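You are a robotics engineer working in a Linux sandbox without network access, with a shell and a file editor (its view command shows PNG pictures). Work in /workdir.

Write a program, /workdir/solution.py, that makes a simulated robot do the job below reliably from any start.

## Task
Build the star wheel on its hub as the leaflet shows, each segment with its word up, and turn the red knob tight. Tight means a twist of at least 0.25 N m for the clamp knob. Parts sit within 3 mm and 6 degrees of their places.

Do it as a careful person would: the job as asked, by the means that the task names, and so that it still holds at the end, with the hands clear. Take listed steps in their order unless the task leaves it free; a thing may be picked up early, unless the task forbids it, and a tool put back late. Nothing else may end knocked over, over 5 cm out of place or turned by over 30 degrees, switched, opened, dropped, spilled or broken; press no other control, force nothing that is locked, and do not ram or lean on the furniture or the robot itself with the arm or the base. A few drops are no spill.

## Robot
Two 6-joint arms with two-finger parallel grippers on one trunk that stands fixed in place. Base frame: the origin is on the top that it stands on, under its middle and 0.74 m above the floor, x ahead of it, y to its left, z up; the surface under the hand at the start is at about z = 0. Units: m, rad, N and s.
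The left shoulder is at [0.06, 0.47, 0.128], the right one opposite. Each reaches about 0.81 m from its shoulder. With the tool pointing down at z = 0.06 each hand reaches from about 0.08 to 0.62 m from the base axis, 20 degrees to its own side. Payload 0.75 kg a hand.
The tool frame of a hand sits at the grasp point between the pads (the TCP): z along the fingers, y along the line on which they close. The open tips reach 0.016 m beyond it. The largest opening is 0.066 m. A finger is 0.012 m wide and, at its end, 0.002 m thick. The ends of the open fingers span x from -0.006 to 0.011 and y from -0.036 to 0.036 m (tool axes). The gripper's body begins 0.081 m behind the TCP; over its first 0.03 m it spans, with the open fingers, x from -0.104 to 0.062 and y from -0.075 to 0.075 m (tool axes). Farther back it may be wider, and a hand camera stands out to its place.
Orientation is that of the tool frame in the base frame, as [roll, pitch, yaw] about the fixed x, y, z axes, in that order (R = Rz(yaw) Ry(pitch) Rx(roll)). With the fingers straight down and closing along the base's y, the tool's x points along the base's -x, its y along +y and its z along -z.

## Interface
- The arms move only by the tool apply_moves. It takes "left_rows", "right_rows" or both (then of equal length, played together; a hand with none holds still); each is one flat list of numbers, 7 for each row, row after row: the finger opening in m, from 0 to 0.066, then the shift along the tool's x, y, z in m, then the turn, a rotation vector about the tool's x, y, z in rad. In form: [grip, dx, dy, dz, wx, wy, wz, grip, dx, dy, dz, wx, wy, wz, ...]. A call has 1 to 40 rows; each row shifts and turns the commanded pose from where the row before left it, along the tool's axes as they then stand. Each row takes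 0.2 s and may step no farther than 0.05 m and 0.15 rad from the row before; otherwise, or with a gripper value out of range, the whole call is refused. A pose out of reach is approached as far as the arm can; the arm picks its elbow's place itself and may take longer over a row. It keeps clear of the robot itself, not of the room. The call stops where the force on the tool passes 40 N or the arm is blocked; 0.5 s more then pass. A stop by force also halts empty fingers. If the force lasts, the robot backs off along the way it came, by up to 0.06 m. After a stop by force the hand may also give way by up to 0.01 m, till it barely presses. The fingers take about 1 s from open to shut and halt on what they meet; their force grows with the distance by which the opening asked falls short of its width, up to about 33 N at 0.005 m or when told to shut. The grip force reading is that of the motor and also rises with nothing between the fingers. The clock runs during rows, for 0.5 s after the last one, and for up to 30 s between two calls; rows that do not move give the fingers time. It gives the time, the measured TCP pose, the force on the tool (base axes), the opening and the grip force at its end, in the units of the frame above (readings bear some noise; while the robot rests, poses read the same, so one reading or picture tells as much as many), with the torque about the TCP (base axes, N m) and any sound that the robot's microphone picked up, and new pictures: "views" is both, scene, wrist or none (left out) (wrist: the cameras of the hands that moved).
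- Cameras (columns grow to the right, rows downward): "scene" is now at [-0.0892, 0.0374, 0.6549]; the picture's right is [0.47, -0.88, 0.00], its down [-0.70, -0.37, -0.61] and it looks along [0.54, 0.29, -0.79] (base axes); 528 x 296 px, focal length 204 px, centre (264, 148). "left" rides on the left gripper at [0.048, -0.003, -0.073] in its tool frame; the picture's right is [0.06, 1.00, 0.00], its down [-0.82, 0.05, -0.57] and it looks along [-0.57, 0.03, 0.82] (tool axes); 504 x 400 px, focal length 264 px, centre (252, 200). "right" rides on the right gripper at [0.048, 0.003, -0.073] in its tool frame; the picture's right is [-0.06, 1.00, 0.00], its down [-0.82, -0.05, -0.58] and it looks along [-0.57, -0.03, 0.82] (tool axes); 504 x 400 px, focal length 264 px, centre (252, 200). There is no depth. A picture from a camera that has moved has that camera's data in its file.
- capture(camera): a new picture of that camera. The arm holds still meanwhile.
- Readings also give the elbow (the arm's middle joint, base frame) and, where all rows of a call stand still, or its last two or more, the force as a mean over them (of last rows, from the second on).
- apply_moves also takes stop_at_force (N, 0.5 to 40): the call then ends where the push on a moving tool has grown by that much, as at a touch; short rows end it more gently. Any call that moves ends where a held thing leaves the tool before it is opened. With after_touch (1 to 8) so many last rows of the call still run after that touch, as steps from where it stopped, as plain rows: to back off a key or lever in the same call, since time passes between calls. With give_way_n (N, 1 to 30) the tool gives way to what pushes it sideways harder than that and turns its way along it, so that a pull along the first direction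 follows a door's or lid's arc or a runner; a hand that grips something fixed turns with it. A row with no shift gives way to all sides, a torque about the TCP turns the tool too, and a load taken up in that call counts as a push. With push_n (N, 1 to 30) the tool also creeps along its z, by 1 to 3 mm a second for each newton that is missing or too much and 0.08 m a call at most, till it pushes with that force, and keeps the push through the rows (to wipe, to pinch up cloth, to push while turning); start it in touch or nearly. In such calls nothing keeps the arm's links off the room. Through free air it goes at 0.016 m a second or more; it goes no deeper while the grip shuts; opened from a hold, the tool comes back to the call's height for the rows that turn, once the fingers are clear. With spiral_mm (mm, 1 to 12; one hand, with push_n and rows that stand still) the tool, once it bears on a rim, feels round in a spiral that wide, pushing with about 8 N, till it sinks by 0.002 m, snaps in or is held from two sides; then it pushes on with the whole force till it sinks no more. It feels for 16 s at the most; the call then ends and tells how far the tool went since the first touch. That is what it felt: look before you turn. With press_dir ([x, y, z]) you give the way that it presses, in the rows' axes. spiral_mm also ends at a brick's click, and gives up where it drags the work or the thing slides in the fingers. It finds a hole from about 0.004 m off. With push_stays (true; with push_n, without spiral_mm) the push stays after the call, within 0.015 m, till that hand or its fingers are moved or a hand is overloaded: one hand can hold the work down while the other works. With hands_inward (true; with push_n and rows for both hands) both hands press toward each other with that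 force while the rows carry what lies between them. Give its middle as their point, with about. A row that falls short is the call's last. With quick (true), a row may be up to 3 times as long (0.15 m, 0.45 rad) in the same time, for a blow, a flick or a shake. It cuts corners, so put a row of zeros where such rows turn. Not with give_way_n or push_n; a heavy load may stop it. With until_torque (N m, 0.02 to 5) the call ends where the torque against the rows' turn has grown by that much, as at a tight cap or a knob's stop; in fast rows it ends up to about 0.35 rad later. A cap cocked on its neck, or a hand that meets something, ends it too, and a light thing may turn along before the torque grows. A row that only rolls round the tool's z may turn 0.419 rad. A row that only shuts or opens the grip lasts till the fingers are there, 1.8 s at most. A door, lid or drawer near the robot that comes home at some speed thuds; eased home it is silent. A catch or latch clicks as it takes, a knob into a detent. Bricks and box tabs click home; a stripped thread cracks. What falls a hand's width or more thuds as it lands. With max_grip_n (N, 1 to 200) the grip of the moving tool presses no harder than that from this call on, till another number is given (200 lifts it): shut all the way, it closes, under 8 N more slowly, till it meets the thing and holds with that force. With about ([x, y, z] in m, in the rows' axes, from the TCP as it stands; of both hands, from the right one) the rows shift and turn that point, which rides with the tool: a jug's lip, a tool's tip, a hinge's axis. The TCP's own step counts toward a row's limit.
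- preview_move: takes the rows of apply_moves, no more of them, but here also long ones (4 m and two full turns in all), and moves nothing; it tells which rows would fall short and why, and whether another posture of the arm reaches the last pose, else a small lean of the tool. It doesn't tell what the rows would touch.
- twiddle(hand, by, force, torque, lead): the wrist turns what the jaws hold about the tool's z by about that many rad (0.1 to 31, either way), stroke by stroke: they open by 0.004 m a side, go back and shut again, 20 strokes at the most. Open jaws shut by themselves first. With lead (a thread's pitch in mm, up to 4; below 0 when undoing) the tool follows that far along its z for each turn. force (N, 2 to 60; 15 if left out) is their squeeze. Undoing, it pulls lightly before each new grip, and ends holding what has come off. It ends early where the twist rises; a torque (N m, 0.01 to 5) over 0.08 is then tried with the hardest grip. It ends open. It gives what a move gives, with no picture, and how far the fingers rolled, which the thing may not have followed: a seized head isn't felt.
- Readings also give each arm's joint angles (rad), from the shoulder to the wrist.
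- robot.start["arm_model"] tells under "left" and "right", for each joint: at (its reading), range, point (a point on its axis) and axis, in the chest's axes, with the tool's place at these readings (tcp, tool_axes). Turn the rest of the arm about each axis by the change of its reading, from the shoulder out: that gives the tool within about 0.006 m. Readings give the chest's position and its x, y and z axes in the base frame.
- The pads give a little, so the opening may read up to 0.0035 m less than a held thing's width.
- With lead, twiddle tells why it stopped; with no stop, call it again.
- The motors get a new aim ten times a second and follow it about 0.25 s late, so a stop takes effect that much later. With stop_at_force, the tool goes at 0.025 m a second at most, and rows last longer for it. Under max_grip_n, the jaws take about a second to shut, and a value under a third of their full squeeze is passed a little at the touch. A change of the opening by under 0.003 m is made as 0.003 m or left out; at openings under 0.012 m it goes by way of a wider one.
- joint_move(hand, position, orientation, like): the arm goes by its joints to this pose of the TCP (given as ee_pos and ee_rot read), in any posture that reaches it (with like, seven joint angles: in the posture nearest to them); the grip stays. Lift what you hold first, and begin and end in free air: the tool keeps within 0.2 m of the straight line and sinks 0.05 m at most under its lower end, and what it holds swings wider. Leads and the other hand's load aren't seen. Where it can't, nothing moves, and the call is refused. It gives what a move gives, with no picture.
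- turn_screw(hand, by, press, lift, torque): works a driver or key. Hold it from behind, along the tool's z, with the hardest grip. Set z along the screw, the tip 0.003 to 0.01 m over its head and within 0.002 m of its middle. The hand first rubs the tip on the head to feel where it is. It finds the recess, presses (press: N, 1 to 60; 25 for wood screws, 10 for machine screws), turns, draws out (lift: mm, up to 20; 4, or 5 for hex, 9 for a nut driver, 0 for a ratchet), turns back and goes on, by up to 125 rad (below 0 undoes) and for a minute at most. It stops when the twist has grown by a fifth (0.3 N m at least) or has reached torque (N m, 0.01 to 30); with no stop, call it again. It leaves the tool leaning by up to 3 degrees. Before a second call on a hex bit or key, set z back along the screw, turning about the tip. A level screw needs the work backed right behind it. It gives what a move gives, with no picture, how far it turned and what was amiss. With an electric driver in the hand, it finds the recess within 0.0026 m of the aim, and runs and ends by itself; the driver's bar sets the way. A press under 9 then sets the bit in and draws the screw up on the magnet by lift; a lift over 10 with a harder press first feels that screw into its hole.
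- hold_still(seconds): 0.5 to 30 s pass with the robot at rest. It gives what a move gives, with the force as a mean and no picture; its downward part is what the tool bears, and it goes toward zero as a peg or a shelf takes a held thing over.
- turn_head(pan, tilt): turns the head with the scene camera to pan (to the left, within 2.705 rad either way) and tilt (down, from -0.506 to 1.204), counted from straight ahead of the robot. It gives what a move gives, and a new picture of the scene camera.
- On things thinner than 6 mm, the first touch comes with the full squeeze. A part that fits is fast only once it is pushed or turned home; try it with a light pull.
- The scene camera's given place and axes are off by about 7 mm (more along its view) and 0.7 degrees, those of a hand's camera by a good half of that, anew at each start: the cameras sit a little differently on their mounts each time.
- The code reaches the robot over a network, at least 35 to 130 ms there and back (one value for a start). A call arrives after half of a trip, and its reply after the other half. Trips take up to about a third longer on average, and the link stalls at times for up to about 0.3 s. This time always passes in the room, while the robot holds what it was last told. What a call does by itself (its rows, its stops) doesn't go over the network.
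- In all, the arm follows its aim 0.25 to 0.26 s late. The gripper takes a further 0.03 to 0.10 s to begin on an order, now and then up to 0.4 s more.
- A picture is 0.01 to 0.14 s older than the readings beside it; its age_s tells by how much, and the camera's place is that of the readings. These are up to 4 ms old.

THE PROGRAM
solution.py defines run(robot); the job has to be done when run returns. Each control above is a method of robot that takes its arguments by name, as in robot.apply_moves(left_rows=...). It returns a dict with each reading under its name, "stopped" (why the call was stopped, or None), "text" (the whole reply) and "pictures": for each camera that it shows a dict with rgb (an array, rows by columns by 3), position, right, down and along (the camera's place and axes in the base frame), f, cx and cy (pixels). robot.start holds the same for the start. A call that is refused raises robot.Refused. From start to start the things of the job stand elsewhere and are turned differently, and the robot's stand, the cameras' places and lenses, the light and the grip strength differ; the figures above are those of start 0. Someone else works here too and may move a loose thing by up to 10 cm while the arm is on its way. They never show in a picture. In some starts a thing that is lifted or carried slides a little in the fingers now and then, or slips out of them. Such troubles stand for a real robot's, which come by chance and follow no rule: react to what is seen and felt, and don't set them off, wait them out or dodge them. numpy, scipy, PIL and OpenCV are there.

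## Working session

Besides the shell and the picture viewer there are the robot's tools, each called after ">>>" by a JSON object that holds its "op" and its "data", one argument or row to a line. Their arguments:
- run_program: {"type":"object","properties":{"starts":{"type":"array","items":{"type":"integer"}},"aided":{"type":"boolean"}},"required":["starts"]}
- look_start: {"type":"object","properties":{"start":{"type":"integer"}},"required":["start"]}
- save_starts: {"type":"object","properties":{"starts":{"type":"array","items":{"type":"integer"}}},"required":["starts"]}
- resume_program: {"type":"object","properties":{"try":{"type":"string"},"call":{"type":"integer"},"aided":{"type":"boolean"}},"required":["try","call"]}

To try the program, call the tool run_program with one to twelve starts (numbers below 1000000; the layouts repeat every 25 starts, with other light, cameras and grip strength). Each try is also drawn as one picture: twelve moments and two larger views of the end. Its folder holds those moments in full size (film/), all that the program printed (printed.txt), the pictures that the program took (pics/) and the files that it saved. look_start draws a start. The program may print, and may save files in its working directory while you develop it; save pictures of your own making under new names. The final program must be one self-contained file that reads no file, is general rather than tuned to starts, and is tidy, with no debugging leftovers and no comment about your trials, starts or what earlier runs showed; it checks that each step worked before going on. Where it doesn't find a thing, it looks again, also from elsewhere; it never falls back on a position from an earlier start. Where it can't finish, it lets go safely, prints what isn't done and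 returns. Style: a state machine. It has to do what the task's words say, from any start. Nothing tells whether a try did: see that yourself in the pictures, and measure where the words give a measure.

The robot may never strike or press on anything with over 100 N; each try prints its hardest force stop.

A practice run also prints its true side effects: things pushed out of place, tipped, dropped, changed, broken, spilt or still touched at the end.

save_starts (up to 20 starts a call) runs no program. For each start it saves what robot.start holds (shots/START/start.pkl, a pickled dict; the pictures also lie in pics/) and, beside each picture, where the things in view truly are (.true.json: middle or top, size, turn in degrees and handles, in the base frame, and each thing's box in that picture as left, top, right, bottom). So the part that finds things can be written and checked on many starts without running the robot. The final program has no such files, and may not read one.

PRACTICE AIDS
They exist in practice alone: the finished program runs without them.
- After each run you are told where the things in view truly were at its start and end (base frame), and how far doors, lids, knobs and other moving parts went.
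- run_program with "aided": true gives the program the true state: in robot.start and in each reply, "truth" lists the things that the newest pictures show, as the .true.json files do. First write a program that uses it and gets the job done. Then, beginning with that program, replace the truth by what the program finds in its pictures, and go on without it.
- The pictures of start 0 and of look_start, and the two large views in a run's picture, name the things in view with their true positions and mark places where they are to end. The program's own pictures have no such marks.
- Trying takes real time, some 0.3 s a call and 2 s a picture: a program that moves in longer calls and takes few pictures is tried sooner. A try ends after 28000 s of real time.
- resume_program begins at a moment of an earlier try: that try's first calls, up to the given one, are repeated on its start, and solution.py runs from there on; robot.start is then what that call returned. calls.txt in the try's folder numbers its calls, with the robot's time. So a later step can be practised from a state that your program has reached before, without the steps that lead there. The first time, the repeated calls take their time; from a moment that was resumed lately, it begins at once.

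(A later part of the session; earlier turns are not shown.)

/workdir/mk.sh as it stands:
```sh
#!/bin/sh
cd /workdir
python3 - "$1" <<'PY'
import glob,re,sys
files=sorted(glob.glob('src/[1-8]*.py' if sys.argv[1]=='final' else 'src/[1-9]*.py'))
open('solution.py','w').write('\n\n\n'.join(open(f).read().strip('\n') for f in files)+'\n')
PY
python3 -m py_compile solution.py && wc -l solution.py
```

>>> {"op": "run_program", "data": {
  "starts": [6020,6023,6024,6000,6003,6005,6007,6008,6010,6012,6016,6019],
  "aided": false
}}

```text
start 6020: the program ran to its end; ended at 779 s after 591 calls; force stops 0; side effects: none; picture: runs/035_start6020/film.png
truly, at the start (base frame, m): star wheel hub middle [0.366, 0.191, 0.046], turned 149.0 degrees; green star segment middle [0.208, 0.472, 0.007], turned -52.0 degrees; spacer block middle [0.514, 0.281, 0.014], turned -67.0 degrees; white star segment middle [0.144, 0.033, 0.006], turned 172.0 degrees; green star segment middle [0.354, 0.361, 0.007], turned -91.0 degrees; spacer block middle [0.232, 0.345, 0.014], turned -149.0 degrees; white star segment middle [0.319, 0.023, 0.006], turned -95.0 degrees; green star segment middle [0.462, 0.443, 0.007], turned 94.0 degrees; spacer block middle [0.246, 0.076, 0.014], turned 94.0 degrees; white star segment middle [0.453, -0.008, 0.006], turned 151.0 degrees; clamp knob middle [0.497, 0.154, 0.018], turned 77.0 degrees; green valve middle [0.292, -0.147, 0.013], turned -90.0 degrees; solenoid coil middle [0.396, -0.147, 0.015], turned -90.0 degrees; red valve middle [0.292, -0.207, 0.013], turned -90.0 degrees; solenoid coil middle [0.396, -0.207, 0.015], turned -90.0 degrees; blue valve middle [0.292, -0.267, 0.013], turned -90.0 degrees
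truly, at the end (base frame, m): star wheel hub middle [0.365, 0.192, 0.046], turned 152.0 degrees; green star segment middle [0.384, 0.228, 0.029], turned 152.0 degrees; white star segment middle [0.324, 0.19, 0.07], turned -88.0 degrees; green star segment middle [0.324, 0.19, 0.029], turned -88.0 degrees; white star segment middle [0.387, 0.157, 0.07], turned 32.0 degrees; green star segment middle [0.387, 0.157, 0.029], turned 32.0 degrees; white star segment middle [0.384, 0.228, 0.07], turned 152.0 degrees; clamp knob middle [0.365, 0.192, 0.094], turned 45.0 degrees; blue valve middle [0.292, -0.267, 0.013], turned -90.0 degrees; solenoid coil middle [0.396, -0.267, 0.015], turned -90.0 degrees; red valve middle [0.292, -0.207, 0.013], turned -90.0 degrees; fittings block middle [0.432, -0.697, 0.01], turned -90.0 degrees; solenoid coil middle [0.396, -0.207, 0.015], turned -90.0 degrees; valve island leaflet middle [0.666, -0.452, 0.133], turned -90.0 degrees; green valve middle [0.292, -0.147, 0.013], turned -90.0 degrees; solenoid coil middle [0.396, -0.147, 0.015], turned -90.0 degrees
The star wheel is built and its knob is tight (0.43 N m).

start 6023: the program ran to its end; ended at 790 s after 552 calls; force stops 0; side effects: none; picture: runs/035_start6023/film.png
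truly, at the start (base frame, m): star wheel hub middle [0.324, 0.168, 0.046], turned 85.0 degrees; green star segment middle [0.245, 0.445, 0.007], turned 79.0 degrees; spacer block middle [0.111, 0.269, 0.014], turned 49.0 degrees; white star segment middle [0.197, 0.105, 0.006], turned -90.0 degrees; green star segment middle [0.379, 0.442, 0.007], turned -79.0 degrees; spacer block middle [0.197, 0.268, 0.014], turned -31.0 degrees; white star segment middle [0.354, 0.002, 0.006], turned -95.0 degrees; green star segment middle [0.49, 0.37, 0.007], turned -90.0 degrees; spacer block middle [0.517, 0.165, 0.014], turned -13.0 degrees; white star segment middle [0.464, 0.017, 0.006], turned -100.0 degrees; clamp knob middle [0.357, 0.282, 0.018], turned 33.0 degrees; solenoid coil middle [0.396, -0.268, 0.015], turned -90.0 degrees; valve island leaflet middle [0.666, -0.452, 0.133], turned -90.0 degrees; fittings block middle [0.432, -0.698, 0.01], turned -90.0 degrees; blue valve middle [0.292, -0.268, 0.013], turned -90.0 degrees; pressure gauge middle [0.46, -0.733, 0.039], turned -90.0 degrees
truly, at the end (base frame, m): star wheel hub middle [0.298, 0.277, 0.046], turned -32.0 degrees; green star segment middle [0.276, 0.243, 0.029], turned -32.0 degrees; white star segment middle [0.279, 0.313, 0.07], turned -152.0 degrees; green star segment middle [0.279, 0.314, 0.029], turned -152.0 degrees; white star segment middle [0.339, 0.275, 0.07], turned 88.0 degrees; white star segment middle [0.277, 0.242, 0.07], turned -32.0 degrees; clamp knob middle [0.298, 0.277, 0.094], turned -141.0 degrees; solenoid coil middle [0.396, -0.268, 0.015], turned -90.0 degrees; valve island leaflet middle [0.666, -0.452, 0.133], turned -90.0 degrees; fittings block middle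 [0.432, -0.698, 0.01], turned -90.0 degrees; blue valve middle [0.292, -0.268, 0.013], turned -90.0 degrees; pressure gauge middle [0.46, -0.733, 0.039], turned -90.0 degrees; solenoid coil middle [0.396, -0.208, 0.015], turned -90.0 degrees; red valve middle [0.292, -0.208, 0.013], turned -90.0 degrees; solenoid coil middle [0.396, -0.148, 0.015], turned -90.0 degrees; green valve middle [0.292, -0.148, 0.013], turned -90.0 degrees
The hub is no longer where it was.
The star wheel is built and its knob is tight (0.48 N m).

start 6024: the program ran to its end; ended at 846 s after 630 calls; force stops 0; side effects: none; picture: runs/035_start6024/film.png
truly, at the start (base frame, m): star wheel hub middle [0.379, 0.22, 0.046], turned 160.0 degrees; green star segment middle [0.255, 0.479, 0.007], turned -31.0 degrees; spacer block middle [0.262, 0.137, 0.014], turned -125.0 degrees; white star segment middle [0.156, 0.136, 0.006], turned -94.0 degrees; green star segment middle [0.396, 0.437, 0.007], turned -92.0 degrees; spacer block middle [0.207, 0.262, 0.014], turned 109.0 degrees; white star segment middle [0.355, -0.023, 0.006], turned -122.0 degrees; green star segment middle [0.488, 0.473, 0.007], turned -93.0 degrees; spacer block middle [0.51, 0.241, 0.014], turned 74.0 degrees; white star segment middle [0.531, -0.057, 0.006], turned 95.0 degrees; clamp knob middle [0.516, 0.124, 0.018], turned 97.0 degrees; green valve middle [0.292, -0.148, 0.013], turned -90.0 degrees; solenoid coil middle [0.396, -0.148, 0.015], turned -90.0 degrees; red valve middle [0.292, -0.208, 0.013], turned -90.0 degrees; solenoid coil middle [0.396, -0.208, 0.015], turned -90.0 degrees; blue valve middle [0.292, -0.268, 0.013], turned -90.0 degrees
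truly, at the end (base frame, m): star wheel hub middle [0.376, 0.221, 0.046], turned 156.0 degrees; green star segment middle [0.335, 0.217, 0.029], turned -83.0 degrees; white star segment middle [0.335, 0.217, 0.07], turned -84.0 degrees; white star segment middle [0.392, 0.259, 0.07], turned 156.0 degrees; white star segment middle [0.401, 0.189, 0.07], turned 37.0 degrees; clamp knob middle [0.376, 0.221, 0.094], turned 109.0 degrees; blue valve middle [0.292, -0.268, 0.013], turned -90.0 degrees; solenoid coil middle [0.396, -0.268, 0.015], turned -90.0 degrees; red valve middle [0.292, -0.208, 0.013], turned -90.0 degrees; fittings block middle [0.432, -0.698, 0.01], turned -90.0 degrees; solenoid coil middle [0.396, -0.208, 0.015], turned -90.0 degrees; valve island leaflet middle [0.666, -0.452, 0.133], turned -90.0 degrees; green valve middle [0.292, -0.148, 0.013], turned -90.0 degrees; solenoid coil middle [0.396, -0.148, 0.015], turned -90.0 degrees
The green segment is no longer where it was.
The star wheel is built and its knob is tight (0.45 N m).

start 6000: the program ran to its end; ended at 854 s after 630 calls; force stops 0; side effects: none; picture: runs/035_start6000/film.png
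truly, at the start (base frame, m): star wheel hub middle [0.367, 0.235, 0.046], turned -53.0 degrees; green star segment middle [0.2, 0.386, 0.007], turned -172.0 degrees; spacer block middle [0.27, 0.095, 0.014], turned 113.0 degrees; white star segment middle [0.241, -0.02, 0.006], turned 11.0 degrees; green star segment middle [0.329, 0.411, 0.007], turned -95.0 degrees; spacer block middle [0.491, 0.273, 0.014], turned 17.0 degrees; white star segment middle [0.379, -0.009, 0.006], turned 100.0 degrees; green star segment middle [0.449, 0.434, 0.007], turned 112.0 degrees; spacer block middle [0.234, 0.19, 0.014], turned -166.0 degrees; white star segment middle [0.503, 0.03, 0.006], turned -89.0 degrees; clamp knob middle [0.498, 0.147, 0.018], turned 88.0 degrees; solenoid coil middle [0.396, -0.268, 0.015], turned -90.0 degrees; valve island leaflet middle [0.666, -0.452, 0.133], turned -90.0 degrees; blue valve middle [0.292, -0.268, 0.013], turned -90.0 degrees; fittings block middle [0.432, -0.698, 0.01], turned -90.0 degrees; pressure gauge middle [0.46, -0.733, 0.039], turned -90.0 degrees
truly, at the end (base frame, m): star wheel hub middle [0.365, 0.236, 0.046], turned -51.0 degrees; white star segment middle [0.403, 0.221, 0.07], turned 70.0 degrees; green star segment middle [0.357, 0.276, 0.029], turned -171.0 degrees; white star segment middle [0.357, 0.276, 0.07], turned -170.0 degrees; green star segment middle [0.332, 0.21, 0.029], turned -50.0 degrees; white star segment middle [0.333, 0.21, 0.07], turned -50.0 degrees; clamp knob middle [0.365, 0.236, 0.094], turned 81.0 degrees; solenoid coil middle [0.396, -0.268, 0.015], turned -90.0 degrees; valve island leaflet middle [0.666, -0.452, 0.133], turned -90.0 degrees; blue valve middle [0.292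, -0.268, 0.013], turned -90.0 degrees; fittings block middle [0.432, -0.698, 0.01], turned -90.0 degrees; pressure gauge middle [0.46, -0.733, 0.039], turned -90.0 degrees; solenoid coil middle [0.396, -0.208, 0.015], turned -90.0 degrees; red valve middle [0.292, -0.208, 0.013], turned -90.0 degrees; solenoid coil middle [0.396, -0.148, 0.015], turned -90.0 degrees; green valve middle [0.292, -0.148, 0.013], turned -90.0 degrees
GRASP: lifting ended early: stopped in row 5 (left hand): the held thing left the tool; the commanded pose is now the measured one
The spacer is no longer where it was.
INSERT: a move ended early: stopped in row 8 (left hand): the held thing left the tool; the commanded pose is now the measured one
GRASP: lifting ended early: stopped in row 5 (left hand): the held thing left the tool; the commanded pose is now the measured one
The star wheel is built and its knob is tight (0.41 N m).

start 6003: the program ran to its end; ended at 762 s after 580 calls; force stops 0; side effects: none; picture: runs/035_start6003/film.png
truly, at the start (base frame, m): star wheel hub middle [0.349, 0.173, 0.046], turned 113.0 degrees; green star segment middle [0.265, 0.49, 0.007], turned 79.0 degrees; spacer block middle [0.186, 0.198, 0.014], turned -28.0 degrees; white star segment middle [0.195, 0.087, 0.006], turned 170.0 degrees; green star segment middle [0.384, 0.427, 0.007], turned 88.0 degrees; spacer block middle [0.277, 0.296, 0.014], turned 12.0 degrees; white star segment middle [0.354, -0.001, 0.006], turned -86.0 degrees; green star segment middle [0.505, 0.432, 0.007], turned 109.0 degrees; spacer block middle [0.427, 0.306, 0.014], turned 163.0 degrees; white star segment middle [0.484, -0.029, 0.006], turned -99.0 degrees; clamp knob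 middle [0.525, 0.227, 0.018], turned 93.0 degrees; solenoid coil middle [0.396, -0.268, 0.015], turned -90.0 degrees; valve island leaflet middle [0.666, -0.452, 0.133], turned -90.0 degrees; blue valve middle [0.292, -0.268, 0.013], turned -90.0 degrees; fittings block middle [0.432, -0.698, 0.01], turned -90.0 degrees; pressure gauge middle [0.46, -0.733, 0.039], turned -90.0 degrees
truly, at the end (base frame, m): star wheel hub middle [0.35, 0.171, 0.046], turned 116.0 degrees; green star segment middle [0.347, 0.13, 0.029], turned -4.0 degrees; white star segment middle [0.316, 0.193, 0.07], turned -124.0 degrees; green star segment middle [0.316, 0.194, 0.029], turned -124.0 degrees; white star segment middle [0.347, 0.13, 0.07], turned -3.0 degrees; white star segment middle [0.387, 0.189, 0.07], turned 116.0 degrees; clamp knob middle [0.35, 0.171, 0.094], turned 68.0 degrees; solenoid coil middle [0.396, -0.268, 0.015], turned -90.0 degrees; valve island leaflet middle [0.666, -0.452, 0.133], turned -90.0 degrees; blue valve middle [0.292, -0.268, 0.013], turned -90.0 degrees; fittings block middle [0.432, -0.698, 0.01], turned -90.0 degrees; pressure gauge middle [0.46, -0.733, 0.039], turned -90.0 degrees; solenoid coil middle [0.396, -0.208, 0.015], turned -90.0 degrees; red valve middle [0.292, -0.208, 0.013], turned -90.0 degrees; solenoid coil middle [0.396, -0.148, 0.015], turned -90.0 degrees; green valve middle [0.292, -0.148, 0.013], turned -90.0 degrees
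The star wheel is built and its knob is tight (0.44 N m).

start 6005: the program ran to its end; ended at 773 s after 573 calls; force stops 0; side effects: none; picture: runs/035_start6005/film.png
truly, at the start (base frame, m): star wheel hub middle [0.305, 0.245, 0.046], turned -98.0 degrees; green star segment middle [0.227, 0.48, 0.007], turned -172.0 degrees; spacer block middle [0.187, 0.26, 0.014], turned 119.0 degrees; white star segment middle [0.263, 0.084, 0.006], turned 85.0 degrees; green star segment middle [0.384, 0.397, 0.007], turned -94.0 degrees; spacer block middle [0.276, 0.361, 0.014], turned -99.0 degrees; white star segment middle [0.358, -0.015, 0.006], turned -84.0 degrees; green star segment middle [0.488, 0.491, 0.007], turned 106.0 degrees; spacer block middle [0.466, 0.121, 0.014], turned -41.0 degrees; white star segment middle [0.475, 0.0, 0.006], turned -89.0 degrees; clamp knob middle [0.513, 0.25, 0.018], turned 100.0 degrees; solenoid coil middle [0.396, -0.268, 0.015], turned -90.0 degrees; valve island leaflet middle [0.666, -0.452, 0.133], turned -90.0 degrees; blue valve middle [0.292, -0.268, 0.013], turned -90.0 degrees; fittings block middle [0.432, -0.698, 0.01], turned -90.0 degrees; pressure gauge middle [0.46, -0.733, 0.039], turned -90.0 degrees
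truly, at the end (base frame, m): star wheel hub middle [0.244, 0.252, 0.046], turned -62.0 degrees; white star segment middle [0.246, 0.293, 0.07], turned 177.0 degrees; green star segment middle [0.207, 0.233, 0.029], turned -62.0 degrees; white star segment middle [0.207, 0.233, 0.07], turned -62.0 degrees; white star segment middle [0.278, 0.231, 0.07], turned 58.0 degrees; clamp knob middle [0.244, 0.252, 0.094], turned 129.0 degrees; solenoid coil middle [0.396, -0.268, 0.015], turned -90.0 degrees; valve island leaflet middle [0.666, -0.452, 0.133], turned -90.0 degrees; blue valve middle [0.292, -0.268, 0.013], turned -90.0 degrees; fittings block middle [0.432, -0.698, 0.01], turned -90.0 degrees; pressure gauge middle [0.46, -0.733, 0.039], turned -90.0 degrees; solenoid coil middle [0.396, -0.208, 0.015], turned -90.0 degrees; red valve middle [0.292, -0.208, 0.013], turned -90.0 degrees; solenoid coil middle [0.396, -0.148, 0.015], turned -90.0 degrees; green valve middle [0.292, -0.148, 0.013], turned -90.0 degrees
SCREW: the fingers didn't find the knob
The hub is no longer where it was.
The star wheel is built and its knob is tight (0.41 N m).

start 6007: the program ran to its end; ended at 781 s after 602 calls; force stops 0; side effects: none; picture: runs/035_start6007/film.png
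truly, at the start (base frame, m): star wheel hub middle [0.373, 0.199, 0.046], turned -82.0 degrees; green star segment middle [0.205, 0.388, 0.007], turned 164.0 degrees; spacer block middle [0.219, 0.208, 0.014], turned 139.0 degrees; white star segment middle [0.158, -0.005, 0.006], turned 155.0 degrees; green star segment middle [0.356, 0.359, 0.007], turned -107.0 degrees; spacer block middle [0.146, 0.121, 0.014], turned -95.0 degrees; white star segment middle [0.326, 0.036, 0.006], turned -86.0 degrees; green star segment middle [0.491, 0.497, 0.007], turned 103.0 degrees; spacer block middle [0.492, 0.159, 0.014], turned -140.0 degrees; white star segment middle [0.447, 0.038, 0.006], turned -113.0 degrees; clamp knob middle [0.486, 0.38, 0.018], turned 178.0 degrees; solenoid coil middle [0.396, -0.268, 0.015], turned -90.0 degrees; valve island leaflet middle [0.666, -0.452, 0.133], turned -90.0 degrees; blue valve middle [0.292, -0.268, 0.013], turned -90.0 degrees; fittings block middle [0.432, -0.698, 0.01], turned -90.0 degrees; pressure gauge middle [0.46, -0.733, 0.039], turned -90.0 degrees
truly, at the end (base frame, m): star wheel hub middle [0.369, 0.2, 0.046], turned -79.0 degrees; green star segment middle [0.382, 0.239, 0.029], turned 160.0 degrees; white star segment middle [0.382, 0.239, 0.07], turned 160.0 degrees; green star segment middle [0.328, 0.192, 0.029], turned -79.0 degrees; white star segment middle [0.328, 0.193, 0.07], turned -79.0 degrees; white star segment middle [0.395, 0.169, 0.07], turned 40.0 degrees; clamp knob middle [0.369, 0.2, 0.094], turned 113.0 degrees; solenoid coil middle [0.396, -0.268, 0.015], turned -90.0 degrees; valve island leaflet middle [0.666, -0.452, 0.133], turned -90.0 degrees; blue valve middle [0.292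, -0.268, 0.013], turned -90.0 degrees; fittings block middle [0.432, -0.698, 0.01], turned -90.0 degrees; pressure gauge middle [0.46, -0.733, 0.039], turned -90.0 degrees; solenoid coil middle [0.396, -0.208, 0.015], turned -90.0 degrees; red valve middle [0.292, -0.208, 0.013], turned -90.0 degrees; solenoid coil middle [0.396, -0.148, 0.015], turned -90.0 degrees; green valve middle [0.292, -0.148, 0.013], turned -90.0 degrees
The knob is no longer where it was.
The star wheel is built and its knob is tight (0.40 N m).

start 6008: the program ran to its end; ended at 724 s after 546 calls; force stops 0; side effects: none; picture: runs/035_start6008/film.png
truly, at the start (base frame, m): star wheel hub middle [0.377, 0.222, 0.046], turned -90.0 degrees; green star segment middle [0.241, 0.486, 0.007], turned -60.0 degrees; spacer block middle [0.263, 0.301, 0.014], turned -102.0 degrees; white star segment middle [0.192, 0.049, 0.006], turned 124.0 degrees; green star segment middle [0.173, 0.332, 0.007], turned -97.0 degrees; spacer block middle [0.243, 0.187, 0.014], turned -125.0 degrees; white star segment middle [0.33, 0.0, 0.006], turned -91.0 degrees; green star segment middle [0.405, 0.466, 0.007], turned 5.0 degrees; spacer block middle [0.427, 0.329, 0.014], turned 55.0 degrees; white star segment middle [0.463, -0.029, 0.006], turned -103.0 degrees; clamp knob middle [0.484, 0.204, 0.018], turned -71.0 degrees; solenoid coil middle [0.396, -0.268, 0.015], turned -90.0 degrees; valve island leaflet middle [0.666, -0.452, 0.133], turned -90.0 degrees; blue valve middle [0.292, -0.268, 0.013], turned -90.0 degrees; fittings block middle [0.432, -0.698, 0.01], turned -90.0 degrees; pressure gauge middle [0.46, -0.733, 0.039], turned -90.0 degrees
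truly, at the end (base frame, m): star wheel hub middle [0.379, 0.222, 0.046], turned -85.0 degrees; green star segment middle [0.338, 0.218, 0.029], turned -85.0 degrees; white star segment middle [0.396, 0.259, 0.07], turned 154.0 degrees; green star segment middle [0.396, 0.259, 0.029], turned 155.0 degrees; white star segment middle [0.338, 0.218, 0.07], turned -85.0 degrees; green star segment middle [0.402, 0.188, 0.029], turned 35.0 degrees; white star segment middle [0.402, 0.188, 0.07], turned 36.0 degrees; clamp knob middle [0.379, 0.222, 0.094], turned -72.0 degrees; solenoid coil middle [0.396, -0.268, 0.015], turned -90.0 degrees; valve island leaflet middle [0.666, -0.452, 0.133], turned -90.0 degrees; blue valve middle [0.292, -0.268, 0.013], turned -90.0 degrees; fittings block middle [0.432, -0.698, 0.01], turned -90.0 degrees; pressure gauge middle [0.46, -0.733, 0.039], turned -90.0 degrees; solenoid coil middle [0.396, -0.208, 0.015], turned -90.0 degrees; red valve middle [0.292, -0.208, 0.013], turned -90.0 degrees; solenoid coil middle [0.396, -0.148, 0.015], turned -90.0 degrees
The star wheel is built and its knob is tight (0.42 N m).

start 6010: the program ran to its end; ended at 805 s after 579 calls; force stops 0; side effects: none; picture: runs/035_start6010/film.png
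truly, at the start (base frame, m): star wheel hub middle [0.337, 0.251, 0.046], turned -72.0 degrees; green star segment middle [0.22, 0.467, 0.007], turned -112.0 degrees; spacer block middle [0.145, 0.239, 0.014], turned -153.0 degrees; white star segment middle [0.155, 0.059, 0.006], turned -3.0 degrees; green star segment middle [0.418, 0.383, 0.007], turned 174.0 degrees; spacer block middle [0.172, 0.336, 0.014], turned 132.0 degrees; white star segment middle [0.308, 0.022, 0.006], turned -71.0 degrees; green star segment middle [0.499, 0.512, 0.007], turned 16.0 degrees; spacer block middle [0.489, 0.291, 0.014], turned -112.0 degrees; white star segment middle [0.454, -0.01, 0.006], turned -70.0 degrees; clamp knob middle [0.462, 0.195, 0.018], turned -78.0 degrees; solenoid coil middle [0.396, -0.268, 0.015], turned -90.0 degrees; valve island leaflet middle [0.666, -0.452, 0.133], turned -90.0 degrees; blue valve middle [0.292, -0.268, 0.013], turned -90.0 degrees; fittings block middle [0.432, -0.698, 0.01], turned -90.0 degrees; pressure gauge middle [0.46, -0.733, 0.039], turned -90.0 degrees
truly, at the end (base frame, m): star wheel hub middle [0.337, 0.249, 0.046], turned -76.0 degrees; white star segment middle [0.298, 0.239, 0.07], turned -76.0 degrees; green star segment middle [0.349, 0.288, 0.029], turned 164.0 degrees; white star segment middle [0.349, 0.288, 0.07], turned 164.0 degrees; green star segment middle [0.298, 0.239, 0.029], turned -76.0 degrees; white star segment middle [0.366, 0.22, 0.07], turned 44.0 degrees; clamp knob middle [0.337, 0.249, 0.094], turned -125.0 degrees; solenoid coil middle [0.396, -0.268, 0.015], turned -90.0 degrees; valve island leaflet middle [0.666, -0.452, 0.133], turned -90.0 degrees; blue valve middle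 [0.292, -0.268, 0.013], turned -90.0 degrees; fittings block middle [0.432, -0.698, 0.01], turned -90.0 degrees; pressure gauge middle [0.46, -0.733, 0.039], turned -90.0 degrees; solenoid coil middle [0.396, -0.208, 0.015], turned -90.0 degrees; red valve middle [0.292, -0.208, 0.013], turned -90.0 degrees; solenoid coil middle [0.396, -0.148, 0.015], turned -90.0 degrees; green valve middle [0.292, -0.148, 0.013], turned -90.0 degrees
GRASP: lifting ended early: stopped in row 5 (left hand): the held thing left the tool; the commanded pose is now the measured one
The star wheel is built and its knob is tight (0.48 N m).

start 6012: the program ran to its end; ended at 864 s after 626 calls; force stops 0; side effects: none; picture: runs/035_start6012/film.png
truly, at the start (base frame, m): star wheel hub middle [0.402, 0.174, 0.046], turned 21.0 degrees; green star segment middle [0.216, 0.472, 0.007], turned -70.0 degrees; spacer block middle [0.22, 0.241, 0.014], turned 64.0 degrees; white star segment middle [0.238, -0.006, 0.006], turned -66.0 degrees; green star segment middle [0.365, 0.478, 0.007], turned -118.0 degrees; spacer block middle [0.272, 0.136, 0.014], turned -59.0 degrees; white star segment middle [0.369, -0.033, 0.006], turned -98.0 degrees; green star segment middle [0.499, 0.463, 0.007], turned -84.0 degrees; spacer block middle [0.3, 0.338, 0.014], turned -174.0 degrees; white star segment middle [0.517, 0.002, 0.006], turned 92.0 degrees; clamp knob middle [0.442, 0.327, 0.018], turned -72.0 degrees; solenoid coil middle [0.396, -0.268, 0.015], turned -90.0 degrees; valve island leaflet middle [0.666, -0.452, 0.133], turned -90.0 degrees; blue valve middle [0.292, -0.268, 0.013], turned -90.0 degrees; fittings block middle [0.432, -0.698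, 0.01], turned -90.0 degrees; pressure gauge middle [0.46, -0.733, 0.039], turned -90.0 degrees
truly, at the end (base frame, m): star wheel hub middle [0.325, 0.24, 0.046], turned 21.0 degrees; green star segment middle [0.34, 0.202, 0.029], turned 21.0 degrees; white star segment middle [0.285, 0.247, 0.07], turned -99.0 degrees; green star segment middle [0.351, 0.272, 0.029], turned 141.0 degrees; white star segment middle [0.34, 0.202, 0.07], turned 21.0 degrees; green star segment middle [0.284, 0.246, 0.029], turned -99.0 degrees; white star segment middle [0.351, 0.272, 0.07], turned 140.0 degrees; clamp knob middle [0.325, 0.24, 0.094], turned -86.0 degrees; solenoid coil middle [0.396, -0.268, 0.015], turned -90.0 degrees; valve island leaflet middle [0.666, -0.452, 0.133], turned -90.0 degrees; blue valve middle [0.292, -0.268, 0.013], turned -90.0 degrees; fittings block middle [0.432, -0.698, 0.01], turned -90.0 degrees; pressure gauge middle [0.46, -0.733, 0.039], turned -90.0 degrees; solenoid coil middle [0.396, -0.208, 0.015], turned -90.0 degrees; red valve middle [0.292, -0.208, 0.013], turned -90.0 degrees; solenoid coil middle [0.396, -0.148, 0.015], turned -90.0 degrees
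The hub is no longer where it was.
The star wheel is built and its knob is tight (0.44 N m).

start 6016: the program ran to its end; ended at 773 s after 554 calls; force stops 0; side effects: none; picture: runs/035_start6016/film.png
truly, at the start (base frame, m): star wheel hub middle [0.315, 0.173, 0.046], turned -72.0 degrees; green star segment middle [0.225, 0.426, 0.007], turned 129.0 degrees; spacer block middle [0.509, 0.195, 0.014], turned -112.0 degrees; white star segment middle [0.261, 0.009, 0.006], turned -140.0 degrees; green star segment middle [0.371, 0.396, 0.007], turned -103.0 degrees; spacer block middle [0.424, 0.284, 0.014], turned 13.0 degrees; white star segment middle [0.392, 0.015, 0.006], turned -93.0 degrees; green star segment middle [0.489, 0.401, 0.007], turned -115.0 degrees; spacer block middle [0.195, 0.299, 0.014], turned 5.0 degrees; white star segment middle [0.507, 0.071, 0.006], turned -87.0 degrees; clamp knob middle [0.174, 0.148, 0.018], turned 6.0 degrees; solenoid coil middle [0.396, -0.268, 0.015], turned -90.0 degrees; valve island leaflet middle [0.666, -0.452, 0.133], turned -90.0 degrees; blue valve middle [0.292, -0.268, 0.013], turned -90.0 degrees; fittings block middle [0.432, -0.698, 0.01], turned -90.0 degrees; pressure gauge middle [0.46, -0.733, 0.039], turned -90.0 degrees
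truly, at the end (base frame, m): star wheel hub middle [0.318, 0.175, 0.046], turned -78.0 degrees; white star segment middle [0.278, 0.167, 0.07], turned -78.0 degrees; green star segment middle [0.278, 0.167, 0.029], turned -78.0 degrees; white star segment middle [0.33, 0.214, 0.07], turned 162.0 degrees; green star segment middle [0.33, 0.215, 0.029], turned 163.0 degrees; white star segment middle [0.346, 0.145, 0.07], turned 42.0 degrees; clamp knob middle [0.318, 0.175, 0.094], turned -7.0 degrees; solenoid coil middle [0.396, -0.268, 0.015], turned -90.0 degrees; valve island leaflet middle [0.666, -0.452, 0.133], turned -90.0 degrees; blue valve middle [0.292, -0.268, 0.013], turned -90.0 degrees; fittings block middle [0.432, -0.698, 0.01], turned -90.0 degrees; pressure gauge middle [0.46, -0.733, 0.039], turned -90.0 degrees; solenoid coil middle [0.396, -0.208, 0.015], turned -90.0 degrees; red valve middle [0.292, -0.208, 0.013], turned -90.0 degrees; solenoid coil middle [0.396, -0.148, 0.015], turned -90.0 degrees; green valve middle [0.292, -0.148, 0.013], turned -90.0 degrees
The star wheel is built and its knob is tight (0.43 N m).

start 6019: the program ran to its end; ended at 774 s after 589 calls; force stops 1, the hardest at 42 N; side effects: none; picture: runs/035_start6019/film.png
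truly, at the start (base frame, m): star wheel hub middle [0.377, 0.222, 0.046], turned -90.0 degrees; green star segment middle [0.209, 0.396, 0.007], turned 1.0 degrees; spacer block middle [0.169, 0.156, 0.014], turned 98.0 degrees; white star segment middle [0.144, 0.03, 0.006], turned -103.0 degrees; green star segment middle [0.376, 0.397, 0.007], turned -104.0 degrees; spacer block middle [0.252, 0.129, 0.014], turned 71.0 degrees; white star segment middle [0.31, -0.011, 0.006], turned -69.0 degrees; green star segment middle [0.475, 0.408, 0.007], turned -89.0 degrees; spacer block middle [0.482, 0.283, 0.014], turned 172.0 degrees; white star segment middle [0.442, 0.021, 0.006], turned -97.0 degrees; clamp knob middle [0.474, 0.154, 0.018], turned 3.0 degrees; solenoid coil middle [0.396, -0.268, 0.015], turned -90.0 degrees; valve island leaflet middle [0.666, -0.452, 0.133], turned -90.0 degrees; blue valve middle [0.292, -0.268, 0.013], turned -90.0 degrees; fittings block middle [0.432, -0.698, 0.01], turned -90.0 degrees; pressure gauge middle [0.46, -0.733, 0.039], turned -90.0 degrees
truly, at the end (base frame, m): star wheel hub middle [0.301, 0.284, 0.046], turned -86.0 degrees; green star segment middle [0.324, 0.25, 0.029], turned 34.0 degrees; white star segment middle [0.261, 0.282, 0.07], turned -86.0 degrees; green star segment middle [0.319, 0.321, 0.029], turned 154.0 degrees; white star segment middle [0.324, 0.25, 0.07], turned 34.0 degrees; green star segment middle [0.26, 0.282, 0.029], turned -86.0 degrees; white star segment middle [0.319, 0.321, 0.07], turned 154.0 degrees; clamp knob middle [0.301, 0.284, 0.094], turned 47.0 degrees; solenoid coil middle [0.396, -0.268, 0.015], turned -90.0 degrees; valve island leaflet middle [0.666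, -0.452, 0.133], turned -90.0 degrees; blue valve middle [0.292, -0.268, 0.013], turned -90.0 degrees; fittings block middle [0.432, -0.698, 0.01], turned -90.0 degrees; pressure gauge middle [0.46, -0.733, 0.039], turned -90.0 degrees; solenoid coil middle [0.396, -0.208, 0.015], turned -90.0 degrees; red valve middle [0.292, -0.208, 0.013], turned -90.0 degrees; solenoid coil middle [0.396, -0.148, 0.015], turned -90.0 degrees
The hub is no longer where it was.
GRASP: lifting ended early: stopped in row 5 (left hand): the held thing left the tool; the commanded pose is now the measured one
SCREW: the hand met something
The star wheel is built and its knob is tight (0.43 N m).
```

```bash
cd /workdir && ./mk.sh
```

```text
2530 solution.py
```

>>> {"op": "run_program", "data": {
  "starts": [6019,6005,6000],
  "aided": true
}}

```text
start 6019: the program ran to its end; ended at 725 s after 572 calls; force stops 0; side effects: none; picture: runs/036_start6019/film.png
truly, at the start (base frame, m): star wheel hub middle [0.377, 0.222, 0.046], turned -90.0 degrees; green star segment middle [0.209, 0.396, 0.007], turned 1.0 degrees; spacer block middle [0.169, 0.156, 0.014], turned 98.0 degrees; white star segment middle [0.144, 0.03, 0.006], turned -103.0 degrees; green star segment middle [0.376, 0.397, 0.007], turned -104.0 degrees; spacer block middle [0.252, 0.129, 0.014], turned 71.0 degrees; white star segment middle [0.31, -0.011, 0.006], turned -69.0 degrees; green star segment middle [0.475, 0.408, 0.007], turned -89.0 degrees; spacer block middle [0.482, 0.283, 0.014], turned 172.0 degrees; white star segment middle [0.442, 0.021, 0.006], turned -97.0 degrees; clamp knob middle [0.474, 0.154, 0.018], turned 3.0 degrees; solenoid coil middle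 [0.396, -0.268, 0.015], turned -90.0 degrees; valve island leaflet middle [0.666, -0.452, 0.133], turned -90.0 degrees; blue valve middle [0.292, -0.268, 0.013], turned -90.0 degrees; fittings block middle [0.432, -0.698, 0.01], turned -90.0 degrees; pressure gauge middle [0.46, -0.733, 0.039], turned -90.0 degrees
truly, at the end (base frame, m): star wheel hub middle [0.376, 0.224, 0.046], turned -86.0 degrees; green star segment middle [0.398, 0.19, 0.029], turned 34.0 degrees; white star segment middle [0.334, 0.222, 0.07], turned -87.0 degrees; white star segment middle [0.398, 0.191, 0.07], turned 33.0 degrees; green star segment middle [0.335, 0.222, 0.029], turned -86.0 degrees; white star segment middle [0.393, 0.261, 0.07], turned 154.0 degrees; clamp knob middle [0.376, 0.224, 0.094], turned -14.0 degrees; solenoid coil middle [0.396, -0.268, 0.015], turned -90.0 degrees; valve island leaflet middle [0.666, -0.452, 0.133], turned -90.0 degrees; blue valve middle [0.292, -0.268, 0.013], turned -90.0 degrees; fittings block middle [0.432, -0.698, 0.01], turned -90.0 degrees; pressure gauge middle [0.46, -0.733, 0.039], turned -90.0 degrees; solenoid coil middle [0.396, -0.208, 0.015], turned -90.0 degrees; red valve middle [0.292, -0.208, 0.013], turned -90.0 degrees; solenoid coil middle [0.396, -0.148, 0.015], turned -90.0 degrees; green valve middle [0.292, -0.148, 0.013], turned -90.0 degrees
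120: GRASP: lifting ended early: stopped in row 5 (left hand): the held thing left the tool; the com
573: The star wheel is built and its knob is tight (0.41 N m). {'unsettled': 6, 'nofit': 0, 'empty': 0}

start 6005: the program ran to its end; ended at 719 s after 558 calls; force stops 0; side effects: none; picture: runs/036_start6005/film.png
truly, at the start (base frame, m): star wheel hub middle [0.305, 0.245, 0.046], turned -98.0 degrees; green star segment middle [0.227, 0.48, 0.007], turned -172.0 degrees; spacer block middle [0.187, 0.26, 0.014], turned 119.0 degrees; white star segment middle [0.263, 0.084, 0.006], turned 85.0 degrees; green star segment middle [0.384, 0.397, 0.007], turned -94.0 degrees; spacer block middle [0.276, 0.361, 0.014], turned -99.0 degrees; white star segment middle [0.358, -0.015, 0.006], turned -84.0 degrees; green star segment middle [0.488, 0.491, 0.007], turned 106.0 degrees; spacer block middle [0.466, 0.121, 0.014], turned -41.0 degrees; white star segment middle [0.475, 0.0, 0.006], turned -89.0 degrees; clamp knob middle [0.513, 0.25, 0.018], turned 100.0 degrees; solenoid coil middle [0.396, -0.268, 0.015], turned -90.0 degrees; valve island leaflet middle [0.666, -0.452, 0.133], turned -90.0 degrees; blue valve middle [0.292, -0.268, 0.013], turned -90.0 degrees; fittings block middle [0.432, -0.698, 0.01], turned -90.0 degrees; pressure gauge middle [0.46, -0.733, 0.039], turned -90.0 degrees
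truly, at the end (base frame, m): star wheel hub middle [0.306, 0.247, 0.046], turned -95.0 degrees; green star segment middle [0.324, 0.211, 0.029], turned 25.0 degrees; white star segment middle [0.329, 0.282, 0.07], turned 146.0 degrees; green star segment middle [0.265, 0.251, 0.029], turned -94.0 degrees; white star segment middle [0.265, 0.251, 0.07], turned -94.0 degrees; white star segment middle [0.324, 0.21, 0.07], turned 26.0 degrees; clamp knob middle [0.306, 0.247, 0.094], turned 97.0 degrees; solenoid coil middle [0.396, -0.268, 0.015], turned -90.0 degrees; valve island leaflet middle [0.666, -0.452, 0.133], turned -90.0 degrees; blue valve middle [0.292, -0.268, 0.013], turned -90.0 degrees; fittings block middle [0.432, -0.698, 0.01], turned -90.0 degrees; pressure gauge middle [0.46, -0.733, 0.039], turned -90.0 degrees; solenoid coil middle [0.396, -0.208, 0.015], turned -90.0 degrees; red valve middle [0.292, -0.208, 0.013], turned -90.0 degrees; solenoid coil middle [0.396, -0.148, 0.015], turned -90.0 degrees; green valve middle [0.292, -0.148, 0.013], turned -90.0 degrees
559: The star wheel is built and its knob is tight (0.45 N m). {'unsettled': 1, 'nofit': 0, 'empty': 0}

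start 6000: the program ran to its end; ended at 830 s after 649 calls; force stops 0; side effects: none; picture: runs/036_start6000/film.png
truly, at the start (base frame, m): star wheel hub middle [0.367, 0.235, 0.046], turned -53.0 degrees; green star segment middle [0.2, 0.386, 0.007], turned -172.0 degrees; spacer block middle [0.27, 0.095, 0.014], turned 113.0 degrees; white star segment middle [0.241, -0.02, 0.006], turned 11.0 degrees; green star segment middle [0.329, 0.411, 0.007], turned -95.0 degrees; spacer block middle [0.491, 0.273, 0.014], turned 17.0 degrees; white star segment middle [0.379, -0.009, 0.006], turned 100.0 degrees; green star segment middle [0.449, 0.434, 0.007], turned 112.0 degrees; spacer block middle [0.234, 0.19, 0.014], turned -166.0 degrees; white star segment middle [0.503, 0.03, 0.006], turned -89.0 degrees; clamp knob middle [0.498, 0.147, 0.018], turned 88.0 degrees; solenoid coil middle [0.396, -0.268, 0.015], turned -90.0 degrees; valve island leaflet middle [0.666, -0.452, 0.133], turned -90.0 degrees; blue valve middle [0.292, -0.268, 0.013], turned -90.0 degrees; fittings block middle [0.432, -0.698, 0.01], turned -90.0 degrees; pressure gauge middle [0.46, -0.733, 0.039], turned -90.0 degrees
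truly, at the end (base frame, m): star wheel hub middle [0.371, 0.237, 0.046], turned -53.0 degrees; white star segment middle [0.409, 0.222, 0.07], turned 67.0 degrees; green star segment middle [0.365, 0.278, 0.029], turned -173.0 degrees; white star segment middle [0.366, 0.278, 0.07], turned -172.0 degrees; green star segment middle [0.338, 0.213, 0.029], turned -53.0 degrees; white star segment middle [0.338, 0.212, 0.07], turned -52.0 degrees; clamp knob middle [0.371, 0.237, 0.094], turned 77.0 degrees; solenoid coil middle [0.396, -0.268, 0.015], turned -90.0 degrees; valve island leaflet middle [0.666, -0.452, 0.133], turned -90.0 degrees; blue valve middle [0.292, -0.268, 0.013], turned -90.0 degrees; fittings block middle [0.432, -0.698, 0.01], turned -90.0 degrees; pressure gauge middle [0.46, -0.733, 0.039], turned -90.0 degrees; solenoid coil middle [0.396, -0.208, 0.015], turned -90.0 degrees; red valve middle [0.292, -0.208, 0.013], turned -90.0 degrees; solenoid coil middle [0.396, -0.148, 0.015], turned -90.0 degrees; green valve middle [0.292, -0.148, 0.013], turned -90.0 degrees
40: The knob is no longer where it was.
101: INSERT: a move ended early: stopped in row 5 (left hand): the held thing left the tool; the com
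377: INSERT: a move ended early: stopped in row 13 (left hand): the held thing left the tool; the co
650: The star wheel is built and its knob is tight (0.49 N m). {'unsettled': 6, 'nofit': 5, 'empty': 0}
```

```bash
cd /workdir && ls && wc -l src/*.py && cat mk.sh && ls runs | tail -20
```

```text
__pycache__
exp
final_v1.py
final_v2.py
mk.sh
pics
runs
shots
solution.py
src
src_v0
src_v1
src_v2
src_v3
src_v4
src_v5
src_v6
src_v7
start0
tools
view
   155 src/10_math.py
   182 src/20_shapes.py
   154 src/30_vision.py
    91 src/35_spots.py
   145 src/37_askew.py
    89 src/40_world.py
    90 src/45_room.py
   149 src/50_arm.py
   208 src/60_bench.py
    77 src/65_scene.py
   132 src/68_grips.py
   169 src/70_hand.py
   213 src/75_planner.py
   124 src/78_fitting.py
   421 src/80_job.py
    18 src/95_debug.py
   108 src/96_dev.py
  2525 total
#!/bin/sh
cd /workdir
python3 - "$1" <<'PY'
import glob,re,sys
files=sorted(glob.glob('src/[1-8]*.py' if sys.argv[1]=='final' else 'src/[1-9]*.py'))
open('solution.py','w').write('\n\n\n'.join(open(f).read().strip('\n') for f in files)+'\n')
PY
python3 -m py_compile solution.py && wc -l solution.py
034_start5010
034_start5012
034_start5016
034_start5017
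034_start5019
035_start6000
035_start6003
035_start6005
035_start6007
035_start6008
035_start6010
035_start6012
035_start6016
035_start6019
035_start6020
035_start6023
035_start6024
036_start6000
036_start6005
036_start6019
```

```bash
cd /workdir && cat src/78_fitting.py
```

```text
# ---------------------------------------------------------------- work on the hub

KNOB_TURNS = np.arange(6) / 12
THREAD_PITCH, HOLD_DOWN = 0.0015, 25.0


class Fitting:
    """Puts the held part onto the hub's pins or thread."""
    OFFSETS = 0.0014 * np.array([(0, 0), (0, 0), (1, 0), (-1, 0), (0, 1), (0, -1)])
    PRESS_AT = {"green": 0.056, "spacer": 0.034, "white": 0.04}

    def __init__(self, hand, slot):
        self.hand, self.arm, self.bench, self.kind, self.slot = hand, hand.arm, hand.bench, hand.kind, slot

    def part(self, z):
        return self.bench.place(self.bench.hub) @ slot_pose(self.slot, z)

    def tool(self, z, offset=(0, 0)):
        return self.part(z) @ flat(*offset, 0) @ inverse(self.hand.load)

    def point(self):
        """The middle of the part's holes at its underside, in the tool's frame."""
        return apply(self.hand.load, np.array([0.0 if self.kind == "knob" else HOLES[0][0], 0, 0]))

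    def height(self):
        return apply(self.arm.tool, self.point())[2]

    def is_near(self):
        miss = self.arm.miss(self.tool(ENTRY[self.kind] + 0.006), self.point())
        return length(miss[:3]) < 0.012 and length(miss[3:]) < 0.15

    def enter(self, offset):
        """Lowers the holes over the pins in small steps.  Returns whether they went on."""
        arm, point, entry = self.arm, self.point(), ENTRY[self.kind]
        arm.settle(self.tool(entry + 0.003, offset), point)
        for _ in range(25):
            if arm.nudge(arm.correction(arm.miss(self.tool(self.height() - 0.0013, offset), point), point)):
                raise Trouble("lowering the part was stopped")
            if self.height() < max(entry - 0.009, RELEASE[self.kind]) or arm.force[2] > 8:
                break
        self.hand.check_load(arm.look())
        return self.height() < entry - 0.0045

    def slide_down(self):
        goal, jams = RELEASE[self.kind], 0
        while self.height() > goal + 0.002 and jams < 3:
            start = self.height()
            stop = self.hand.shift(self.tool(max(goal, start - 0.018)), 0.004, stop_at_force=14)
            if stop or self.height() > start - 0.001:
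                jams += 1
                self.hand.check_load(self.arm.look())
                self.arm.settle(self.tool(self.height() + 0.001), self.point(), tries=3)

    def press_home(self, kind, z):
        """Pushes a part that hangs on the pins at the height z down with the shut fingers."""
        hand, thickness = self.hand, SOLIDS[kind][0].z1
        spot = apply(self.part(thickness), np.array([self.PRESS_AT[kind], 0, 0]))
        tools = (hand_pose(spot, heading(self.part(0)[:, 0]) + turn) for turn in (0, PI, PI / 2, -PI / 2))
        tool = next((T for T in tools if all(hand.fits(moved(T, dz=dz), 0.0, bodies=[], opening=0.002)
                                             for dz in (SEAT[kind], 0.11))), None)
        if tool is None:
            raise Trouble("the part can't be pressed down")
        self.arm.grip = 0.0
        hand.go(moved(tool, dz=max(z + 0.02, 0.11)))
        hand.shift(moved(tool, dz=z + 0.004), 0.008, stop_at_force=12)
        hand.shift(moved(tool, dz=SEAT[kind] - 0.002), 0.004, stop_at_force=15)
        hand.rise(SAFE_HEIGHT)


class KnobTurner:
    """Turns the knob by rolling the wrist, and bears down meanwhile so that the hub doesn't turn along."""
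    OPENING, TIP_HEIGHT, LOBE, AXIS = 0.052, 0.0071, PI / 3, np.array([0, 0, PINCH[2]])

    def __init__(self, hand, height, slot):
        self.hand, self.arm, self.height = hand, hand.arm, height
        hub = hand.bench.place(hand.bench.hub)
        self.xy, self.yaw = hub[:2, 3], heading((hub @ slot_pose(slot, 0))[:, 0]) + self.LOBE / 2

    def start_pose(self):
        """The tool's pose on the knob's flats that leaves the longest stroke."""
        place = (*self.xy, self.height + self.TIP_HEIGHT + PINCH[2])
        tools = [pose(rot_z(self.yaw + k * self.LOBE) @ DOWN, place) for k in range(6)]
        rolls = [(self.hand.survey.joints(T), T) for T in tools]
        rolls = [(q[5], T) for q, T in rolls if q is not None and q[5] < 2.8]
        if not rolls:
            raise Trouble("the knob is out of reach")
        return max(rolls, key=lambda roll: roll[0])[1]

    def approach(self):
        self.arm.grip = self.OPENING
        self.hand.go(moved(self.start_pose(), dz=0.045))
        self.arm.settle(moved(self.start_pose(), dz=0.035), self.AXIS, within=0.001)
        if self.hand.shift(moved(self.start_pose(), dz=0.004), 0.006, stop_at_force=15):
            raise Trouble("the fingers met the knob on their way down")

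    def let_go(self):
        if self.arm.grip == 0:
            self.arm.relax()
            self.yaw = heading(self.arm.tool[:, 0])
            self.arm.set_grip(self.OPENING)

    def grasp(self):
        arm = self.arm
        self.let_go()
        tool = self.start_pose()
        path = [self.hand.survey.joints(moved(T, dz=0.004)) for T in (arm.tool, tool)]
        if any(q is None for q in path) or arm.follow(path):
            raise Trouble("the hand can't turn back")
        arm.settle(tool, self.AXIS, within=0.0008)
        arm.set_grip(0.0)
        if not 0.033 < arm.width < 0.045:
            raise Trouble("the fingers didn't find the knob")
        arm.press(HOLD_DOWN, self.AXIS)

    def stroke(self):
        """Returns whether the twist stopped it."""
        start = self.arm.q[5]
        stop = self.arm.roll(start + 2.8, until_torque=0.25)
        self.height = max(SEAT["knob"], self.height - THREAD_PITCH * (start - self.arm.q[5]) / (2 * PI))
        if stop and "torque" not in stop:
            raise Trouble(f"turning the knob was stopped: {stop}")
        return bool(stop)
```

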